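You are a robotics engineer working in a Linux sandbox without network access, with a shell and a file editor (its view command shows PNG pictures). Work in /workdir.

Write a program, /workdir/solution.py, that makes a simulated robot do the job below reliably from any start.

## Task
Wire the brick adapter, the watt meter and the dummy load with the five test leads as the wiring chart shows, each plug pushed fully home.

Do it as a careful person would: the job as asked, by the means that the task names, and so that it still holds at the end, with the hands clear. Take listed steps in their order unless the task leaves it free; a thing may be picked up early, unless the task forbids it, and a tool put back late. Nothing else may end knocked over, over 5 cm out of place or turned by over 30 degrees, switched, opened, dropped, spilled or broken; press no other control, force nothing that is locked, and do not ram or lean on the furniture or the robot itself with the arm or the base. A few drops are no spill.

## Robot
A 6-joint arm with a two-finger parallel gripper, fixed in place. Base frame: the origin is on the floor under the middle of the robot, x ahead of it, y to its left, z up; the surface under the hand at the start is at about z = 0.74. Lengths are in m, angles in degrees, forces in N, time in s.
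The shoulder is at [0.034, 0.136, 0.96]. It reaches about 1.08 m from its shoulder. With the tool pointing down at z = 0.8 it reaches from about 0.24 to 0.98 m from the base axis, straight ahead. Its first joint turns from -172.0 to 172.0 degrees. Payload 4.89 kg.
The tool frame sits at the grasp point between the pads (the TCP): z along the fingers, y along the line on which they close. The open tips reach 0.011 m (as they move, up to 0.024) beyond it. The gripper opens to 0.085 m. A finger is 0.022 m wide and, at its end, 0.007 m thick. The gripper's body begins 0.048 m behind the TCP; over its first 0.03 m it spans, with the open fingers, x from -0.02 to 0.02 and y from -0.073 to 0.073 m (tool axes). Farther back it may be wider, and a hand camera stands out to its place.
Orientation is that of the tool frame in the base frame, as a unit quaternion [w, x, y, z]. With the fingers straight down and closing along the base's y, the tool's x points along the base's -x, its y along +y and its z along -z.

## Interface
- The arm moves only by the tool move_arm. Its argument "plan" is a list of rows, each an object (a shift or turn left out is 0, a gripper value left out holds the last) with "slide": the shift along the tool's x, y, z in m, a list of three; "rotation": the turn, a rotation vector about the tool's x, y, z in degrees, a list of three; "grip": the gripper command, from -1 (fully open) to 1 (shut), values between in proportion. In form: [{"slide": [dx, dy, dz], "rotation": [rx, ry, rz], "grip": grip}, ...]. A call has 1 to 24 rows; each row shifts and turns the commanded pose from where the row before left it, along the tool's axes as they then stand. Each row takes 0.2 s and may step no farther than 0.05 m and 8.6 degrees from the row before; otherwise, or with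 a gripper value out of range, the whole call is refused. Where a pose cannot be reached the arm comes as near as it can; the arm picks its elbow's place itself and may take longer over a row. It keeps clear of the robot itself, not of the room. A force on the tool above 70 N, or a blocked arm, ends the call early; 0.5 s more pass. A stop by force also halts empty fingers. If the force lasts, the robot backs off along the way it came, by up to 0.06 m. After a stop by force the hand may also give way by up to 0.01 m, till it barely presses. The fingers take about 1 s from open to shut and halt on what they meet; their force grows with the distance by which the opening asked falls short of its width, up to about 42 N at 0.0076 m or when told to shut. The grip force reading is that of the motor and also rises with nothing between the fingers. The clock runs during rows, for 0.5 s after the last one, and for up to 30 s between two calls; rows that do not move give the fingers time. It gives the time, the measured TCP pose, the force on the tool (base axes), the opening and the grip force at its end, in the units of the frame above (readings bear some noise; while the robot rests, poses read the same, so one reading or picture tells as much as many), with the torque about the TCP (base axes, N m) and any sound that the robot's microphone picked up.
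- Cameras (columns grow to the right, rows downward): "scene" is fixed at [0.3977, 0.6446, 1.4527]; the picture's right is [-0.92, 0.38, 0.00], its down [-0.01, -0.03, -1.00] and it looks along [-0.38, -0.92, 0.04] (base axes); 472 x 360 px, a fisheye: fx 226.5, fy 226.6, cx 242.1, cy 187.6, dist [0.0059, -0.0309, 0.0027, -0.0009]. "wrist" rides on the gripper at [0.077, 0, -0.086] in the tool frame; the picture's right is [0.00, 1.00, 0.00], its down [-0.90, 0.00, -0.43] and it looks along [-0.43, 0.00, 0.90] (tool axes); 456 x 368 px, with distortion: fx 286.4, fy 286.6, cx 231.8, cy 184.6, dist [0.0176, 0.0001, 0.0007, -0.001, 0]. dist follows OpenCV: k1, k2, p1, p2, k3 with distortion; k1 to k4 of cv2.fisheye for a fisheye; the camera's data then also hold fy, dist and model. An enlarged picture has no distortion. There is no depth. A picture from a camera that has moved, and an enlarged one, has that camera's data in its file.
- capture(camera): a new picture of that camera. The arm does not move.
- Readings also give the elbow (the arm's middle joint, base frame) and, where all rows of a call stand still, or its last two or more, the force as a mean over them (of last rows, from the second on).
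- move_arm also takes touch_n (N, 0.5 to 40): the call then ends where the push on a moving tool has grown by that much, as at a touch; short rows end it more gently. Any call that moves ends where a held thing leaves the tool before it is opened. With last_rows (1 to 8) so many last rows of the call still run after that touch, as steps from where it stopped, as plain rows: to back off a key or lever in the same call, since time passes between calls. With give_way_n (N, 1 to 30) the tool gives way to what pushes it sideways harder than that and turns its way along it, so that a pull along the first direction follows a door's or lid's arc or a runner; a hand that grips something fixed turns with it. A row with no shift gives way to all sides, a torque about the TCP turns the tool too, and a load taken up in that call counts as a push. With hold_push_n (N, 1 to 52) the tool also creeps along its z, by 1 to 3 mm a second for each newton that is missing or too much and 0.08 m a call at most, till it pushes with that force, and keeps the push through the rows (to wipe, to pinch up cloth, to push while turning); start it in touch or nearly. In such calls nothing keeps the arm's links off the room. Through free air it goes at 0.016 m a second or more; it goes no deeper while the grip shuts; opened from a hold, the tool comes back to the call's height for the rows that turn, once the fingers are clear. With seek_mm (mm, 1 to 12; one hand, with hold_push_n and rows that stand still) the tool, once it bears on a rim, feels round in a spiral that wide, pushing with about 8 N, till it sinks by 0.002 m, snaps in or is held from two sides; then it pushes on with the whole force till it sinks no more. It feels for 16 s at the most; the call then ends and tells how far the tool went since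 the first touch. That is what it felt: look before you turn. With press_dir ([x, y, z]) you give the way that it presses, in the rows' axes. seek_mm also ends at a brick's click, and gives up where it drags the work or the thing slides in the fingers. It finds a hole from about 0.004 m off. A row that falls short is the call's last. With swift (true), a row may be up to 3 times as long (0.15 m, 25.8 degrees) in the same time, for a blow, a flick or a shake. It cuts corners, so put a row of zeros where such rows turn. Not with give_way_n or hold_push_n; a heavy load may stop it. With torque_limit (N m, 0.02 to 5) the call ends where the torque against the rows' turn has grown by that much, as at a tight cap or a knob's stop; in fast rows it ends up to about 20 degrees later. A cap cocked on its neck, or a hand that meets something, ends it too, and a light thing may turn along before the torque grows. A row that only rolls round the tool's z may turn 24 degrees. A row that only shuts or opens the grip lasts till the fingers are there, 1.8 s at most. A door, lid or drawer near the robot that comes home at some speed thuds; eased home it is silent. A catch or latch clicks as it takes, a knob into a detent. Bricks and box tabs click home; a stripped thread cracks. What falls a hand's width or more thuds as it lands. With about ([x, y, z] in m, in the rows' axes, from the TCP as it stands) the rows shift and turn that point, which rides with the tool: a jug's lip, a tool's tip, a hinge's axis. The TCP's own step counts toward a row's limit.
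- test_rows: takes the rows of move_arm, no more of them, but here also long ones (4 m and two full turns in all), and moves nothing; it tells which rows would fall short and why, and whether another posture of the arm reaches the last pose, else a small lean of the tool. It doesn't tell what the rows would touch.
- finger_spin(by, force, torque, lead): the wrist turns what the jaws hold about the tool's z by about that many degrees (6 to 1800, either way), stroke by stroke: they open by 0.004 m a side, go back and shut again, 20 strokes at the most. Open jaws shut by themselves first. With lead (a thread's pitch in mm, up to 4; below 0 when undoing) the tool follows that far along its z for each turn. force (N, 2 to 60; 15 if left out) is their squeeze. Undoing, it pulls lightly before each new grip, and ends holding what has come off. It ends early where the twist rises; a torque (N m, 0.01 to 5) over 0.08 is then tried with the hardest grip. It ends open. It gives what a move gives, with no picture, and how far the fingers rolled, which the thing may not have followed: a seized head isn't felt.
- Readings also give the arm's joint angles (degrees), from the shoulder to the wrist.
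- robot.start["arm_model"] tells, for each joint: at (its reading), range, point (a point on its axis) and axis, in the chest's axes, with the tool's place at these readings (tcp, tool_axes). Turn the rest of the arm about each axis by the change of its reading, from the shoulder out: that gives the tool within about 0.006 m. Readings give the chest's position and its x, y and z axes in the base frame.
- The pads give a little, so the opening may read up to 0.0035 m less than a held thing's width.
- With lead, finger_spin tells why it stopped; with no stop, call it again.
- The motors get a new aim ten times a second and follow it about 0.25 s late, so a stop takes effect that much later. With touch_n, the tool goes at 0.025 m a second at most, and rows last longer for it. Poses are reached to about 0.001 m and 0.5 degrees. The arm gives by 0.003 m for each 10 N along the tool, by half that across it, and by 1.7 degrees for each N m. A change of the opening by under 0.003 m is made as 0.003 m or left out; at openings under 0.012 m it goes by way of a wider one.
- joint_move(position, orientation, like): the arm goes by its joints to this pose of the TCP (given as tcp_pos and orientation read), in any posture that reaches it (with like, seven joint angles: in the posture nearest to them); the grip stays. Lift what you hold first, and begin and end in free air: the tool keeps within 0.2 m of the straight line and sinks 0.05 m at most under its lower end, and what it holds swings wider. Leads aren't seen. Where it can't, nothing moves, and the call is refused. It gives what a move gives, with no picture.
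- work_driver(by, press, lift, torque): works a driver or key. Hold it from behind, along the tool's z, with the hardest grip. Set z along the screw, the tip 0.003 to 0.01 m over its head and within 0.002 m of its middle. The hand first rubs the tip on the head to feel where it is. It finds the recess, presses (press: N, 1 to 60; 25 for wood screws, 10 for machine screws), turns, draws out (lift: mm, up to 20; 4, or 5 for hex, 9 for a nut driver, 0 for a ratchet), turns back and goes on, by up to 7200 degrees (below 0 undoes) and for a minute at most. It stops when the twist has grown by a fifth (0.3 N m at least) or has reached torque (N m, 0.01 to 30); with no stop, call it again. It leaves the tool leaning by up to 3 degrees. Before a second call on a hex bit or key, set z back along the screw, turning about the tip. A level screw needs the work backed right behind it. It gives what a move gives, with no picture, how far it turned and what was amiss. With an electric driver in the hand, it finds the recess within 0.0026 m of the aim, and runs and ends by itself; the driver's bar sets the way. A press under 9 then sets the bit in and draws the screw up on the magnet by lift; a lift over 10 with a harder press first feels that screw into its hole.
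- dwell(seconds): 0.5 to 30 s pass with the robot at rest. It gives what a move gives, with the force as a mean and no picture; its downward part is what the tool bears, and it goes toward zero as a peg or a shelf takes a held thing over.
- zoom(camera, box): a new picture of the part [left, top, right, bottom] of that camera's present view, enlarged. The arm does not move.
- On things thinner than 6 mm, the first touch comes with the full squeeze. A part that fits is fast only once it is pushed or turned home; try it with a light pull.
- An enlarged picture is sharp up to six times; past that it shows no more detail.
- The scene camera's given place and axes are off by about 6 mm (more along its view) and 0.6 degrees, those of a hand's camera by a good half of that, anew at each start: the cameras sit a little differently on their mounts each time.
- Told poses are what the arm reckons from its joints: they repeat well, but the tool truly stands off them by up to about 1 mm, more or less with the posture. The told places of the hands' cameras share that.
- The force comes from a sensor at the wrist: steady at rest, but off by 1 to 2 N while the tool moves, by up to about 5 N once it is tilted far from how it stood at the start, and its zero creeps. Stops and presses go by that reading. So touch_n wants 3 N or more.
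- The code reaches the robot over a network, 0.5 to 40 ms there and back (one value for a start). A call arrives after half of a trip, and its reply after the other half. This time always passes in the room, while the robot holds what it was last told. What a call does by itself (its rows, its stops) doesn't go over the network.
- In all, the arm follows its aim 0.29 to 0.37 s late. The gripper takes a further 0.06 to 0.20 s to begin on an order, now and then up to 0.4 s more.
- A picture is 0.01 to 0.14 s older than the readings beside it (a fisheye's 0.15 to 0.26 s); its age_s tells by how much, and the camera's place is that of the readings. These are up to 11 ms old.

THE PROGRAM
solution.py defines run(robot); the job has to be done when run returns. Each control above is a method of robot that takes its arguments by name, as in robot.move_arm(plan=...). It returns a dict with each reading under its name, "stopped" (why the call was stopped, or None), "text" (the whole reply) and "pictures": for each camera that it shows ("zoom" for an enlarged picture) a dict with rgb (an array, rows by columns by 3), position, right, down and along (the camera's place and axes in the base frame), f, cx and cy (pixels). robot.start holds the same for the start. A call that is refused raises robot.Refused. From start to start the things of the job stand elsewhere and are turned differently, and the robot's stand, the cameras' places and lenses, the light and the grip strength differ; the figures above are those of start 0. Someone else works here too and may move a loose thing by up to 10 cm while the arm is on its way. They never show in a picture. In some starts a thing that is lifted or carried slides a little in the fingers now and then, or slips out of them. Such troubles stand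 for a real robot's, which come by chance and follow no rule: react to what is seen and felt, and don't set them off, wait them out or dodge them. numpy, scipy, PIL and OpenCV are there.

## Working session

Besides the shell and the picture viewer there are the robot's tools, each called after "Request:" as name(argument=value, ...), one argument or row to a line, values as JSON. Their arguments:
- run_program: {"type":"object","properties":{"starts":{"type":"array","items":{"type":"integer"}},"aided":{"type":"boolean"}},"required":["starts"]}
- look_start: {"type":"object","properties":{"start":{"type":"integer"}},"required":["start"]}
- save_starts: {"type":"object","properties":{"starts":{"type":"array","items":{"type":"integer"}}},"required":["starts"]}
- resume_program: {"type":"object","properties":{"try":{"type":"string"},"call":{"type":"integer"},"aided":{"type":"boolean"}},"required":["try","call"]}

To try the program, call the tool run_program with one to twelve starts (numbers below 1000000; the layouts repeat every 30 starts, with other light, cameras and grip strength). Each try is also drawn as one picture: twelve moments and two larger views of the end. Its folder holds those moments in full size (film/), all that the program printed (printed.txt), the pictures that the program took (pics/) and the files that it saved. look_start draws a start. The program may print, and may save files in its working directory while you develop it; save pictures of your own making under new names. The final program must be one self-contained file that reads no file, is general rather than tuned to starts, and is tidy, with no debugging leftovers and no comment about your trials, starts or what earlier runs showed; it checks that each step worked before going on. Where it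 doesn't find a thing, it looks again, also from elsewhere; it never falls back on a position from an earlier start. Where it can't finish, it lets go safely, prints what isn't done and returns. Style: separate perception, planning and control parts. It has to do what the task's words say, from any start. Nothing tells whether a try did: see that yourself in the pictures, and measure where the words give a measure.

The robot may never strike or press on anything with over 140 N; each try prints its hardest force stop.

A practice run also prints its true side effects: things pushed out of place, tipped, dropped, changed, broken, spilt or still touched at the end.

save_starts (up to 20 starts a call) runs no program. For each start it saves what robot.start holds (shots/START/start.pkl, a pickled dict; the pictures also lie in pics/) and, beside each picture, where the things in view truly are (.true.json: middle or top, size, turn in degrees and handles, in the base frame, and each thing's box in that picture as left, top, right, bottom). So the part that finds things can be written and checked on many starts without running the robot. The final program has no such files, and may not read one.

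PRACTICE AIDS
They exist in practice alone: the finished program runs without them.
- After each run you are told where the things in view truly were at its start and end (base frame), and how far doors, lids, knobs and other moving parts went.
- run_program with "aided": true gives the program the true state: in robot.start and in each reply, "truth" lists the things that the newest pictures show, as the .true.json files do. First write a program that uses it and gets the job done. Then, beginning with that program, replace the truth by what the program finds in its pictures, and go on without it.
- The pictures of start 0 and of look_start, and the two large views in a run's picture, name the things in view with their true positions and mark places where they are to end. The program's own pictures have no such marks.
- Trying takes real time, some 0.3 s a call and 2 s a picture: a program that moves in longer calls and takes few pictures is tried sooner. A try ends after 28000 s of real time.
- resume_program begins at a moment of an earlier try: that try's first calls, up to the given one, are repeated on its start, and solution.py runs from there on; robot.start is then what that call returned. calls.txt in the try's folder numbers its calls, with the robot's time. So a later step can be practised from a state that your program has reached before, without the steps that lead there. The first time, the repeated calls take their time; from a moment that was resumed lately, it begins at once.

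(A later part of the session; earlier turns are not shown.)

View /workdir/runs/032_start154/film.png

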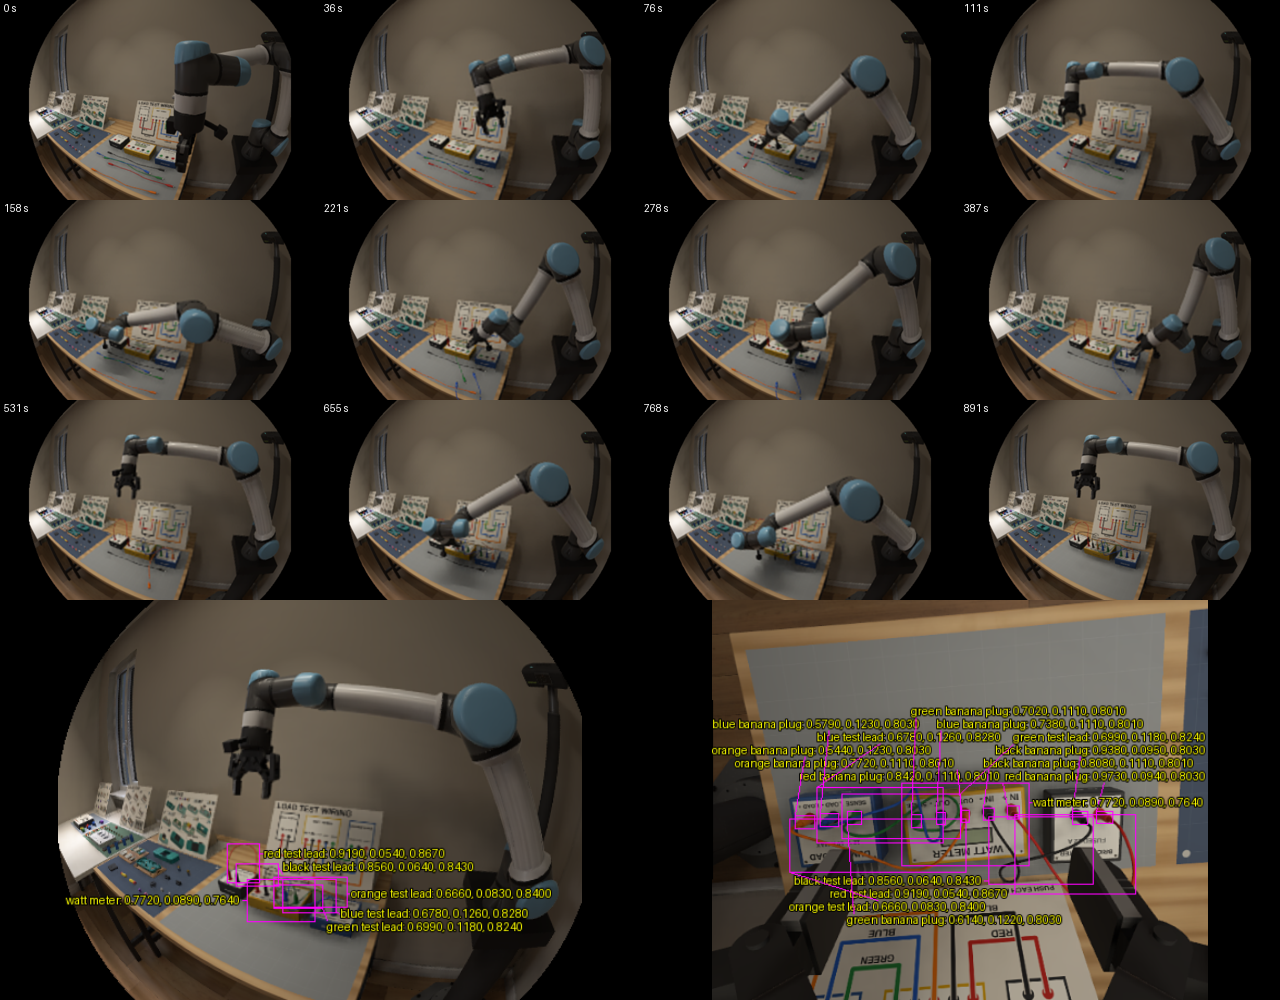

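Request:
run_program(
  starts=[161,162,163,165,167,169,173,175,177,179,194,196],
)

```text
start 161: the program ran to its end; ended at 853 s after 753 calls; force stops 0; side effects: none; picture: runs/033_start161/film.png
truly, at the start (base frame, m): red test lead middle [0.718, 0.26, 0.743]; red banana plug middle [0.905, 0.26, 0.746], turned 90.0 degrees; red banana plug middle [0.531, 0.26, 0.746], turned 90.0 degrees; black test lead middle [0.746, 0.177, 0.743]; black banana plug middle [0.932, 0.163, 0.746], turned 86.0 degrees; black banana plug middle [0.56, 0.191, 0.746], turned 86.0 degrees; orange test lead middle [0.829, 0.323, 0.743]; orange banana plug middle [1.014, 0.299, 0.746], turned 83.0 degrees; orange banana plug middle [0.643, 0.348, 0.746], turned 83.0 degrees; blue test lead middle [0.789, 0.245, 0.743]; blue banana plug middle [0.976, 0.256, 0.746], turned 93.0 degrees; blue banana plug middle [0.602, 0.235, 0.746], turned 93.0 degrees; green test lead middle [0.853, 0.195, 0.743]; green banana plug middle [1.039, 0.214, 0.746], turned 96.0 degrees; green banana plug middle [0.667, 0.173, 0.746], turned 99.0 degrees; dummy load middle [0.549, 0.098, 0.765], turned 180.0 degrees
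truly, at the end (base frame, m): red test lead middle [0.893, 0.034, 0.84]; red banana plug middle [0.958, 0.088, 0.803], turned 77.0 degrees; red banana plug middle [0.816, 0.086, 0.801], turned 90.0 degrees; black test lead middle [0.821, 0.084, 0.825]; black banana plug middle [0.923, 0.088, 0.803], turned -58.0 degrees; black banana plug middle [0.781, 0.09, 0.801], turned 4.0 degrees; orange test lead middle [0.638, 0.096, 0.874]; orange banana plug middle [0.746, 0.094, 0.801], turned 106.0 degrees; orange banana plug middle [0.514, 0.131, 0.803], turned 101.0 degrees; blue test lead middle [0.654, 0.113, 0.823]; blue banana plug middle [0.549, 0.131, 0.803], turned 59.0 degrees; blue banana plug middle [0.711, 0.097, 0.801], turned 97.0 degrees; green test lead middle [0.675, 0.115, 0.83]; green banana plug middle [0.677, 0.101, 0.801], turned -158.0 degrees; green banana plug middle [0.584, 0.131, 0.803], turned -34.0 degrees; watt meter middle [0.744, 0.072, 0.764], turned 174.0 degrees
Trying again, since the arm did not get there: stopped in row 7: the held thing left the tool; the commanded pose is now the measured one.
All five leads are plugged in as the chart shows.

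start 162: the program ran to its end; ended at 760 s after 707 calls; force stops 0; side effects: none; picture: runs/033_start162/film.png
truly, at the start (base frame, m): red test lead middle [0.692, 0.254, 0.743]; red banana plug middle [0.879, 0.27, 0.746], turned 95.0 degrees; red banana plug middle [0.506, 0.237, 0.746], turned 95.0 degrees; black test lead middle [0.819, 0.174, 0.743]; black banana plug middle [0.632, 0.183, 0.746], turned 87.0 degrees; orange test lead middle [0.696, 0.341, 0.743]; orange banana plug middle [0.884, 0.339, 0.746], turned 89.0 degrees; orange banana plug middle [0.509, 0.343, 0.746], turned 90.0 degrees; blue test lead middle [0.813, 0.219, 0.743]; blue banana plug middle [0.626, 0.225, 0.746], turned 88.0 degrees; green test lead middle [0.783, 0.313, 0.743]; green banana plug middle [0.968, 0.292, 0.746], turned 83.0 degrees; green banana plug middle [0.597, 0.333, 0.746], turned 85.0 degrees; dummy load middle [0.601, 0.084, 0.765], turned -179.0 degrees
truly, at the end (base frame, m): red test lead middle [0.941, 0.043, 0.839]; red banana plug middle [0.993, 0.101, 0.803], turned 93.0 degrees; red banana plug middle [0.853, 0.084, 0.801], turned 88.0 degrees; black test lead middle [0.905, 0.062, 0.823]; black banana plug middle [0.958, 0.103, 0.803], turned 39.0 degrees; black banana plug middle [0.818, 0.091, 0.801], turned 97.0 degrees; orange test lead middle [0.681, 0.077, 0.869]; orange banana plug middle [0.784, 0.096, 0.801], turned 58.0 degrees; orange banana plug middle [0.565, 0.117, 0.803], turned 102.0 degrees; blue test lead middle [0.701, 0.113, 0.823]; blue banana plug middle [0.6, 0.117, 0.803], turned 69.0 degrees; blue banana plug middle [0.749, 0.102, 0.801], turned 93.0 degrees; green test lead middle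 [0.723, 0.122, 0.832]; green banana plug middle [0.635, 0.118, 0.803], turned 113.0 degrees; green banana plug middle [0.715, 0.108, 0.801], turned 73.0 degrees; watt meter middle [0.78, 0.074, 0.764], turned 170.0 degrees
All five leads are plugged in as the chart shows.

start 163: the program ran to its end; ended at 746 s after 700 calls; force stops 0; side effects: none; picture: runs/033_start163/film.png
truly, at the start (base frame, m): red test lead middle [0.768, 0.26, 0.743]; red banana plug middle [0.955, 0.26, 0.746], turned 90.0 degrees; red banana plug middle [0.581, 0.26, 0.746], turned 90.0 degrees; black test lead middle [0.812, 0.183, 0.743]; black banana plug middle [0.999, 0.188, 0.746], turned 91.0 degrees; black banana plug middle [0.625, 0.178, 0.746], turned 91.0 degrees; orange test lead middle [0.698, 0.317, 0.743]; orange banana plug middle [0.885, 0.33, 0.746], turned 94.0 degrees; orange banana plug middle [0.512, 0.304, 0.746], turned 94.0 degrees; blue test lead middle [0.874, 0.231, 0.743]; blue banana plug middle [0.687, 0.232, 0.746], turned 90.0 degrees; green test lead middle [0.833, 0.295, 0.743]; green banana plug middle [0.646, 0.298, 0.746], turned 89.0 degrees
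truly, at the end (base frame, m): red test lead middle [0.916, 0.064, 0.883]; red banana plug middle [0.974, 0.082, 0.803], turned 83.0 degrees; red banana plug middle [0.842, 0.12, 0.801], turned 102.0 degrees; black test lead middle [0.881, 0.069, 0.829]; black banana plug middle [0.939, 0.083, 0.803], turned 75.0 degrees; black banana plug middle [0.808, 0.118, 0.801], turned 110.0 degrees; orange test lead middle [0.666, 0.089, 0.873]; orange banana plug middle [0.773, 0.114, 0.801], turned 73.0 degrees; orange banana plug middle [0.544, 0.115, 0.803], turned 83.0 degrees; blue test lead middle [0.681, 0.112, 0.823]; blue banana plug middle [0.579, 0.109, 0.803], turned 68.0 degrees; blue banana plug middle [0.738, 0.111, 0.801], turned 108.0 degrees; green test lead middle [0.701, 0.114, 0.829]; green banana plug middle [0.613, 0.103, 0.803], turned 102.0 degrees; green banana plug middle [0.703, 0.108, 0.801], turned 78.0 degrees; watt meter middle [0.775, 0.092, 0.764], turned -175.0 degrees
All five leads are plugged in as the chart shows.

start 165: the program ran to its end; ended at 777 s after 704 calls; force stops 0; side effects: none; picture: runs/033_start165/film.png
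truly, at the start (base frame, m): red test lead middle [0.762, 0.125, 0.743]; red banana plug middle [0.941, 0.075, 0.746], turned 78.0 degrees; red banana plug middle [0.58, 0.166, 0.746], turned 81.0 degrees; black test lead middle [0.631, 0.077, 0.743]; black banana plug middle [0.817, 0.083, 0.746], turned 100.0 degrees; black banana plug middle [0.444, 0.077, 0.746], turned 92.0 degrees; orange test lead middle [0.805, 0.238, 0.743]; orange banana plug middle [0.992, 0.242, 0.746], turned 91.0 degrees; orange banana plug middle [0.62, 0.218, 0.746], turned 102.0 degrees; blue test lead middle [0.82, 0.082, 0.744]; blue banana plug middle [0.992, 0.155, 0.746], turned 114.0 degrees; blue banana plug middle [0.64, 0.037, 0.746], turned 96.0 degrees; green test lead middle [0.663, 0.243, 0.743]; green banana plug middle [0.848, 0.267, 0.746], turned 98.0 degrees; green banana plug middle [0.478, 0.218, 0.746], turned 98.0 degrees; dummy load middle [0.504, -0.022, 0.765], turned -177.0 degrees
truly, at the end (base frame, m): red test lead middle [0.836, -0.045, 0.881]; red banana plug middle [0.893, -0.008, 0.803], turned 108.0 degrees; red banana plug middle [0.75, -0.005, 0.801], turned 78.0 degrees; black test lead middle [0.814, 0.004, 0.823]; black banana plug middle [0.857, -0.01, 0.803], turned -167.0 degrees; black banana plug middle [0.715, -0.004, 0.801], turned -24.0 degrees; orange test lead middle [0.586, 0.006, 0.819]; orange banana plug middle [0.68, -0.004, 0.801], turned 66.0 degrees; orange banana plug middle [0.468, 0.009, 0.803], turned 77.0 degrees; blue test lead middle [0.585, -0.038, 0.831]; blue banana plug middle [0.503, 0.011, 0.803], turned -179.0 degrees; blue banana plug middle [0.645, -0.004, 0.801], turned -68.0 degrees; green test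 lead middle [0.524, -0.009, 0.843]; green banana plug middle [0.61, -0.003, 0.801], turned -118.0 degrees; green banana plug middle [0.537, 0.013, 0.803], turned -35.0 degrees; watt meter middle [0.68, -0.026, 0.764], turned 179.0 degrees
All five leads are plugged in as the chart shows.

start 167: the program ran to its end; ended at 812 s after 718 calls; force stops 0; side effects: none; picture: runs/033_start167/film.png
truly, at the start (base frame, m): red test lead middle [0.718, 0.21, 0.743]; red banana plug middle [0.905, 0.21, 0.746], turned 90.0 degrees; red banana plug middle [0.531, 0.21, 0.746], turned 90.0 degrees; black test lead middle [0.751, 0.128, 0.743]; black banana plug middle [0.938, 0.135, 0.746], turned 92.0 degrees; black banana plug middle [0.564, 0.12, 0.746], turned 92.0 degrees; orange test lead middle [0.731, 0.288, 0.743]; orange banana plug middle [0.918, 0.282, 0.746], turned 88.0 degrees; orange banana plug middle [0.545, 0.294, 0.746], turned 88.0 degrees; blue test lead middle [0.829, 0.159, 0.743]; blue banana plug middle [1.015, 0.14, 0.746], turned 84.0 degrees; blue banana plug middle [0.643, 0.179, 0.746], turned 84.0 degrees; green test lead middle [0.638, 0.236, 0.743]; green banana plug middle [0.825, 0.231, 0.746], turned 88.0 degrees; green banana plug middle [0.451, 0.241, 0.746], turned 88.0 degrees; dummy load middle [0.534, 0.026, 0.765], turned -179.0 degrees
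truly, at the end (base frame, m): red test lead middle [0.878, 0.041, 0.887]; red banana plug middle [0.932, 0.065, 0.803], turned 71.0 degrees; red banana plug middle [0.804, 0.086, 0.801], turned 103.0 degrees; black test lead middle [0.8, 0.073, 0.828]; black banana plug middle [0.897, 0.069, 0.803], turned -65.0 degrees; black banana plug middle [0.769, 0.082, 0.801], turned 8.0 degrees; orange test lead middle [0.629, 0.042, 0.862]; orange banana plug middle [0.734, 0.079, 0.801], turned 118.0 degrees; orange banana plug middle [0.499, 0.059, 0.803], turned 93.0 degrees; blue test lead middle [0.636, 0.029, 0.832]; blue banana plug middle [0.7, 0.075, 0.801], turned 72.0 degrees; blue banana plug middle [0.534, 0.059, 0.803], turned 102.0 degrees; green test lead middle [0.571, 0.062, 0.827]; green banana plug middle [0.665, 0.071, 0.801], turned -111.0 degrees; green banana plug middle [0.569, 0.059, 0.803], turned -38.0 degrees; watt meter middle [0.737, 0.057, 0.764], turned -174.0 degrees
All five leads are plugged in as the chart shows.

start 169: the program ran to its end; ended at 808 s after 727 calls; force stops 0; side effects: none; picture: runs/033_start169/film.png
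truly, at the start (base frame, m): red test lead middle [0.818, 0.209, 0.743]; red banana plug middle [1.005, 0.211, 0.746], turned 91.0 degrees; red banana plug middle [0.631, 0.207, 0.746], turned 91.0 degrees; black test lead middle [0.687, 0.143, 0.743]; black banana plug middle [0.874, 0.142, 0.746], turned 90.0 degrees; black banana plug middle [0.5, 0.143, 0.746], turned 90.0 degrees; orange test lead middle [0.706, 0.281, 0.743]; orange banana plug middle [0.892, 0.267, 0.746], turned 86.0 degrees; orange banana plug middle [0.519, 0.296, 0.746], turned 86.0 degrees; blue test lead middle [0.721, 0.191, 0.743]; blue banana plug middle [0.908, 0.193, 0.746], turned 91.0 degrees; blue banana plug middle [0.534, 0.189, 0.746], turned 91.0 degrees; green test lead middle [0.839, 0.133, 0.743]; green banana plug middle [1.025, 0.146, 0.746], turned 94.0 degrees; green banana plug middle [0.652, 0.119, 0.746], turned 94.0 degrees; dummy load middle [0.605, 0.026, 0.765], turned 177.0 degrees
truly, at the end (base frame, m): red test lead middle [0.948, 0.007, 0.878]; red banana plug middle [0.866, 0.042, 0.801], turned -134.0 degrees; red banana plug middle [0.991, 0.053, 0.803], turned -49.0 degrees; black test lead middle [0.913, 0.008, 0.876]; black banana plug middle [0.956, 0.054, 0.803], turned 75.0 degrees; black banana plug middle [0.831, 0.047, 0.801], turned 98.0 degrees; orange test lead middle [0.691, 0.02, 0.86]; orange banana plug middle [0.796, 0.051, 0.801], turned 104.0 degrees; orange banana plug middle [0.572, 0.06, 0.803], turned 70.0 degrees; blue test lead middle [0.654, 0.053, 0.823]; blue banana plug middle [0.761, 0.055, 0.801], turned -111.0 degrees; blue banana plug middle [0.607, 0.058, 0.803], turned -33.0 degrees; green test lead middle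 [0.683, 0.045, 0.812]; green banana plug middle [0.642, 0.056, 0.803], turned -70.0 degrees; green banana plug middle [0.727, 0.06, 0.801], turned 5.0 degrees; watt meter middle [0.793, 0.029, 0.764], turned 173.0 degrees
All five leads are plugged in as the chart shows.

start 173: the program ran to its end; ended at 868 s after 785 calls; force stops 0; side effects: none; picture: runs/033_start173/film.png
truly, at the start (base frame, m): red test lead middle [0.768, 0.26, 0.743]; red banana plug middle [0.955, 0.26, 0.746], turned 90.0 degrees; red banana plug middle [0.581, 0.26, 0.746], turned 90.0 degrees; black test lead middle [0.78, 0.188, 0.743]; black banana plug middle [0.967, 0.188, 0.746], turned 90.0 degrees; black banana plug middle [0.593, 0.188, 0.746], turned 90.0 degrees; orange test lead middle [0.863, 0.354, 0.743]; orange banana plug middle [1.05, 0.349, 0.746], turned 89.0 degrees; orange banana plug middle [0.676, 0.359, 0.746], turned 88.0 degrees; blue test lead middle [0.874, 0.238, 0.743]; blue banana plug middle [1.061, 0.245, 0.746], turned 92.0 degrees; blue banana plug middle [0.687, 0.23, 0.746], turned 92.0 degrees; green test lead middle [0.742, 0.313, 0.743]; green banana plug middle [0.929, 0.311, 0.746], turned 89.0 degrees; green banana plug middle [0.555, 0.316, 0.746], turned 89.0 degrees; dummy load middle [0.594, 0.093, 0.765], turned -175.0 degrees
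truly, at the end (base frame, m): red test lead middle [0.934, 0.074, 0.877]; red banana plug middle [0.984, 0.119, 0.803], turned 89.0 degrees; red banana plug middle [0.846, 0.107, 0.801], turned 105.0 degrees; black test lead middle [0.85, 0.103, 0.826]; black banana plug middle [0.949, 0.124, 0.803], turned -55.0 degrees; black banana plug middle [0.811, 0.102, 0.801], turned 20.0 degrees; orange test lead middle [0.676, 0.087, 0.874]; orange banana plug middle [0.777, 0.097, 0.801], turned 111.0 degrees; orange banana plug middle [0.557, 0.123, 0.803], turned 98.0 degrees; blue test lead middle [0.687, 0.073, 0.845]; blue banana plug middle [0.742, 0.093, 0.801], turned 112.0 degrees; blue banana plug middle [0.591, 0.126, 0.803], turned 77.0 degrees; green test lead middle [0.711, 0.101, 0.825]; green banana plug middle [0.626, 0.129, 0.803], turned 64.0 degrees; green banana plug middle [0.707, 0.088, 0.801], turned 90.0 degrees; watt meter middle [0.78, 0.076, 0.764], turned -172.0 degrees
All five leads are plugged in as the chart shows.

start 175: the program ran to its end; ended at 836 s after 748 calls; force stops 0; side effects: none; picture: runs/033_start175/film.png
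truly, at the start (base frame, m): red test lead middle [0.699, 0.25, 0.744]; red banana plug middle [0.874, 0.296, 0.749], turned 120.0 degrees; red banana plug middle [0.513, 0.245, 0.746], turned 93.0 degrees; black test lead middle [0.78, 0.188, 0.743]; black banana plug middle [0.967, 0.188, 0.746], turned 90.0 degrees; black banana plug middle [0.593, 0.188, 0.746], turned 90.0 degrees; orange test lead middle [0.841, 0.344, 0.743]; orange banana plug middle [1.027, 0.349, 0.746], turned 91.0 degrees; orange banana plug middle [0.654, 0.34, 0.746], turned 91.0 degrees; blue test lead middle [0.818, 0.25, 0.744]; blue banana plug middle [1.005, 0.263, 0.746], turned 90.0 degrees; blue banana plug middle [0.634, 0.22, 0.746], turned 100.0 degrees; green test lead middle [0.805, 0.301, 0.743]; green banana plug middle [0.992, 0.303, 0.746], turned 91.0 degrees; green banana plug middle [0.618, 0.298, 0.746], turned 91.0 degrees; wiring chart middle [0.746, -0.105, 0.873], turned 179.0 degrees
truly, at the end (base frame, m): red test lead middle [0.927, 0.046, 0.846]; red banana plug middle [0.989, 0.1, 0.803], turned 90.0 degrees; red banana plug middle [0.853, 0.103, 0.801], turned 77.0 degrees; black test lead middle [0.856, 0.098, 0.829]; black banana plug middle [0.819, 0.108, 0.801], turned 160.0 degrees; black banana plug middle [0.955, 0.103, 0.803], turned 173.0 degrees; orange test lead middle [0.674, 0.094, 0.825]; orange banana plug middle [0.784, 0.112, 0.801], turned 104.0 degrees; orange banana plug middle [0.552, 0.127, 0.803], turned 92.0 degrees; blue test lead middle [0.687, 0.133, 0.83]; blue banana plug middle [0.749, 0.117, 0.801], turned -31.0 degrees; blue banana plug middle [0.587, 0.127, 0.803], turned 150.0 degrees; green test lead middle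 [0.706, 0.125, 0.822]; green banana plug middle [0.622, 0.128, 0.803], turned 70.0 degrees; green banana plug middle [0.714, 0.121, 0.801], turned 94.0 degrees; watt meter middle [0.781, 0.09, 0.764], turned 173.0 degrees
All five leads are plugged in as the chart shows.

start 177: the program ran to its end; ended at 779 s after 729 calls; force stops 0; side effects: none; picture: runs/033_start177/film.png
truly, at the start (base frame, m): red test lead middle [0.768, 0.21, 0.743]; red banana plug middle [0.955, 0.21, 0.746], turned 90.0 degrees; red banana plug middle [0.581, 0.21, 0.746], turned 90.0 degrees; black test lead middle [0.691, 0.148, 0.743]; black banana plug middle [0.504, 0.163, 0.746], turned 85.0 degrees; orange test lead middle [0.737, 0.312, 0.743]; orange banana plug middle [0.924, 0.307, 0.746], turned 88.0 degrees; orange banana plug middle [0.551, 0.318, 0.746], turned 88.0 degrees; blue test lead middle [0.8, 0.126, 0.743]; blue banana plug middle [0.987, 0.128, 0.746], turned 90.0 degrees; blue banana plug middle [0.613, 0.125, 0.746], turned 90.0 degrees; green test lead middle [0.755, 0.256, 0.743]; green banana plug middle [0.942, 0.247, 0.746], turned 87.0 degrees; green banana plug middle [0.568, 0.265, 0.746], turned 87.0 degrees
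truly, at the end (base frame, m): red test lead middle [0.914, 0.016, 0.879]; red banana plug middle [0.969, 0.044, 0.803], turned 78.0 degrees; red banana plug middle [0.843, 0.073, 0.801], turned 100.0 degrees; black test lead middle [0.896, 0.067, 0.822]; black banana plug middle [0.935, 0.049, 0.803], turned 23.0 degrees; black banana plug middle [0.808, 0.072, 0.801], turned 108.0 degrees; orange test lead middle [0.669, 0.03, 0.854]; orange banana plug middle [0.774, 0.071, 0.801], turned 69.0 degrees; orange banana plug middle [0.544, 0.057, 0.803], turned 96.0 degrees; blue test lead middle [0.678, 0.053, 0.826]; blue banana plug middle [0.579, 0.053, 0.803], turned -73.0 degrees; blue banana plug middle [0.739, 0.069, 0.801], turned 14.0 degrees; green test lead middle [0.667, 0.005, 0.836]; green banana plug middle [0.704, 0.068, 0.801], turned 26.0 degrees; green banana plug middle [0.614, 0.049, 0.803], turned 92.0 degrees; watt meter middle [0.774, 0.049, 0.764], turned -178.0 degrees
Trying again, since the arm did not get there: stopped in row 11: the held thing left the tool; the commanded pose is now the measured one.
All five leads are plugged in as the chart shows.

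start 179: the program ran to its end; ended at 919 s after 838 calls; force stops 0; side effects: none; picture: runs/033_start179/film.png
truly, at the start (base frame, m): red test lead middle [0.775, 0.261, 0.743]; red banana plug middle [0.962, 0.265, 0.746], turned 91.0 degrees; red banana plug middle [0.588, 0.258, 0.746], turned 91.0 degrees; black test lead middle [0.78, 0.188, 0.743]; black banana plug middle [0.967, 0.188, 0.746], turned 90.0 degrees; black banana plug middle [0.593, 0.188, 0.746], turned 90.0 degrees; orange test lead middle [0.872, 0.346, 0.743]; orange banana plug middle [1.059, 0.328, 0.746], turned 85.0 degrees; orange banana plug middle [0.686, 0.364, 0.746], turned 85.0 degrees; blue test lead middle [0.908, 0.213, 0.743]; blue banana plug middle [1.095, 0.197, 0.746], turned 85.0 degrees; blue banana plug middle [0.722, 0.23, 0.746], turned 85.0 degrees; green test lead middle [0.718, 0.299, 0.743]; green banana plug middle [0.905, 0.305, 0.746], turned 92.0 degrees; green banana plug middle [0.532, 0.292, 0.746], turned 92.0 degrees
truly, at the end (base frame, m): red test lead middle [0.931, 0.072, 0.871]; red banana plug middle [0.986, 0.113, 0.803], turned 94.0 degrees; red banana plug middle [0.848, 0.121, 0.801], turned 101.0 degrees; black test lead middle [0.853, 0.113, 0.825]; black banana plug middle [0.952, 0.12, 0.803], turned -50.0 degrees; black banana plug middle [0.813, 0.118, 0.801], turned 18.0 degrees; orange test lead middle [0.675, 0.089, 0.862]; orange banana plug middle [0.778, 0.114, 0.801], turned 108.0 degrees; orange banana plug middle [0.552, 0.124, 0.803], turned 94.0 degrees; blue test lead middle [0.69, 0.108, 0.83]; blue banana plug middle [0.744, 0.111, 0.801], turned 110.0 degrees; blue banana plug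 middle [0.587, 0.125, 0.803], turned 84.0 degrees; green test lead middle [0.708, 0.111, 0.823]; green banana plug middle [0.622, 0.127, 0.803], turned 73.0 degrees; green banana plug middle [0.709, 0.107, 0.801], turned 105.0 degrees; watt meter middle [0.781, 0.092, 0.764], turned -174.0 degrees
Trying again, since the arm did not get there: stopped in row 6: the held thing left the tool; the commanded pose is now the measured one.
All five leads are plugged in as the chart shows.

start 194: the program ran to its end; ended at 810 s after 763 calls; force stops 0; side effects: none; picture: runs/033_start194/film.png
truly, at the start (base frame, m): red test lead middle [0.696, 0.236, 0.743]; red banana plug middle [0.881, 0.21, 0.746], turned 82.0 degrees; red banana plug middle [0.511, 0.262, 0.746], turned 82.0 degrees; black test lead middle [0.72, 0.143, 0.743]; black banana plug middle [0.906, 0.13, 0.746], turned 86.0 degrees; black banana plug middle [0.533, 0.156, 0.746], turned 86.0 degrees; orange test lead middle [0.748, 0.29, 0.743]; orange banana plug middle [0.935, 0.282, 0.746], turned 88.0 degrees; orange banana plug middle [0.561, 0.297, 0.746], turned 88.0 degrees; blue test lead middle [0.84, 0.148, 0.743]; blue banana plug middle [1.026, 0.13, 0.746], turned 84.0 degrees; blue banana plug middle [0.654, 0.167, 0.746], turned 84.0 degrees; green test lead middle [0.884, 0.255, 0.743]; green banana plug middle [1.071, 0.247, 0.746], turned 87.0 degrees; green banana plug middle [0.697, 0.264, 0.746], turned 87.0 degrees
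truly, at the end (base frame, m): red test lead middle [0.923, 0.02, 0.823]; red banana plug middle [0.992, 0.06, 0.803], turned 39.0 degrees; red banana plug middle [0.85, 0.07, 0.801], turned 75.0 degrees; black test lead middle [0.894, 0.023, 0.878]; black banana plug middle [0.957, 0.061, 0.803], turned 96.0 degrees; black banana plug middle [0.815, 0.07, 0.801], turned 69.0 degrees; orange test lead middle [0.675, 0.034, 0.863]; orange banana plug middle [0.78, 0.07, 0.801], turned 67.0 degrees; orange banana plug middle [0.552, 0.061, 0.803], turned 81.0 degrees; blue test lead middle [0.69, 0.058, 0.824]; blue banana plug middle [0.745, 0.07, 0.801], turned 68.0 degrees; blue banana plug middle [0.586, 0.054, 0.803], turned 90.0 degrees; green test lead middle [0.671, 0.004, 0.865]; green banana plug middle [0.62, 0.046, 0.803], turned -117.0 degrees; green banana plug middle [0.71, 0.07, 0.801], turned -7.0 degrees; watt meter middle [0.78, 0.048, 0.764], turned 180.0 degrees
Trying again, since the black plug has turned in the fingers.
All five leads are plugged in as the chart shows.

start 196: the program ran to its end; ended at 760 s after 696 calls; force stops 0; side effects: none; picture: runs/033_start196/film.png
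truly, at the start (base frame, m): red test lead middle [0.715, 0.264, 0.743]; red banana plug middle [0.902, 0.263, 0.746], turned 90.0 degrees; red banana plug middle [0.528, 0.265, 0.746], turned 89.0 degrees; black test lead middle [0.836, 0.175, 0.743]; black banana plug middle [1.022, 0.156, 0.746], turned 84.0 degrees; black banana plug middle [0.65, 0.195, 0.746], turned 84.0 degrees; orange test lead middle [0.632, 0.318, 0.743]; orange banana plug middle [0.816, 0.355, 0.746], turned 101.0 degrees; orange banana plug middle [0.449, 0.279, 0.746], turned 102.0 degrees; blue test lead middle [0.695, 0.227, 0.743]; blue banana plug middle [0.882, 0.231, 0.746], turned 91.0 degrees; blue banana plug middle [0.508, 0.223, 0.746], turned 91.0 degrees; green test lead middle [0.785, 0.322, 0.743]; green banana plug middle [0.969, 0.352, 0.746], turned 96.0 degrees; green banana plug middle [0.607, 0.269, 0.749], turned 112.0 degrees; dummy load middle [0.535, 0.088, 0.765], turned -176.0 degrees
truly, at the end (base frame, m): red test lead middle [0.871, 0.066, 0.866]; red banana plug middle [0.919, 0.093, 0.803], turned 69.0 degrees; red banana plug middle [0.802, 0.134, 0.801], turned 85.0 degrees; black test lead middle [0.804, 0.072, 0.842]; black banana plug middle [0.767, 0.131, 0.801], turned 149.0 degrees; black banana plug middle [0.883, 0.092, 0.803], turned -178.0 degrees; orange test lead middle [0.624, 0.094, 0.864]; orange banana plug middle [0.732, 0.129, 0.801], turned 106.0 degrees; orange banana plug middle [0.497, 0.119, 0.803], turned 97.0 degrees; blue test lead middle [0.646, 0.118, 0.838]; blue banana plug middle [0.697, 0.126, 0.801], turned 82.0 degrees; blue banana plug middle [0.532, 0.121, 0.803], turned 108.0 degrees; green test lead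 middle [0.633, 0.073, 0.868]; green banana plug middle [0.662, 0.123, 0.801], turned 63.0 degrees; green banana plug middle [0.567, 0.123, 0.803], turned 105.0 degrees; watt meter middle [0.734, 0.107, 0.764], turned -176.0 degrees
All five leads are plugged in as the chart shows.
```

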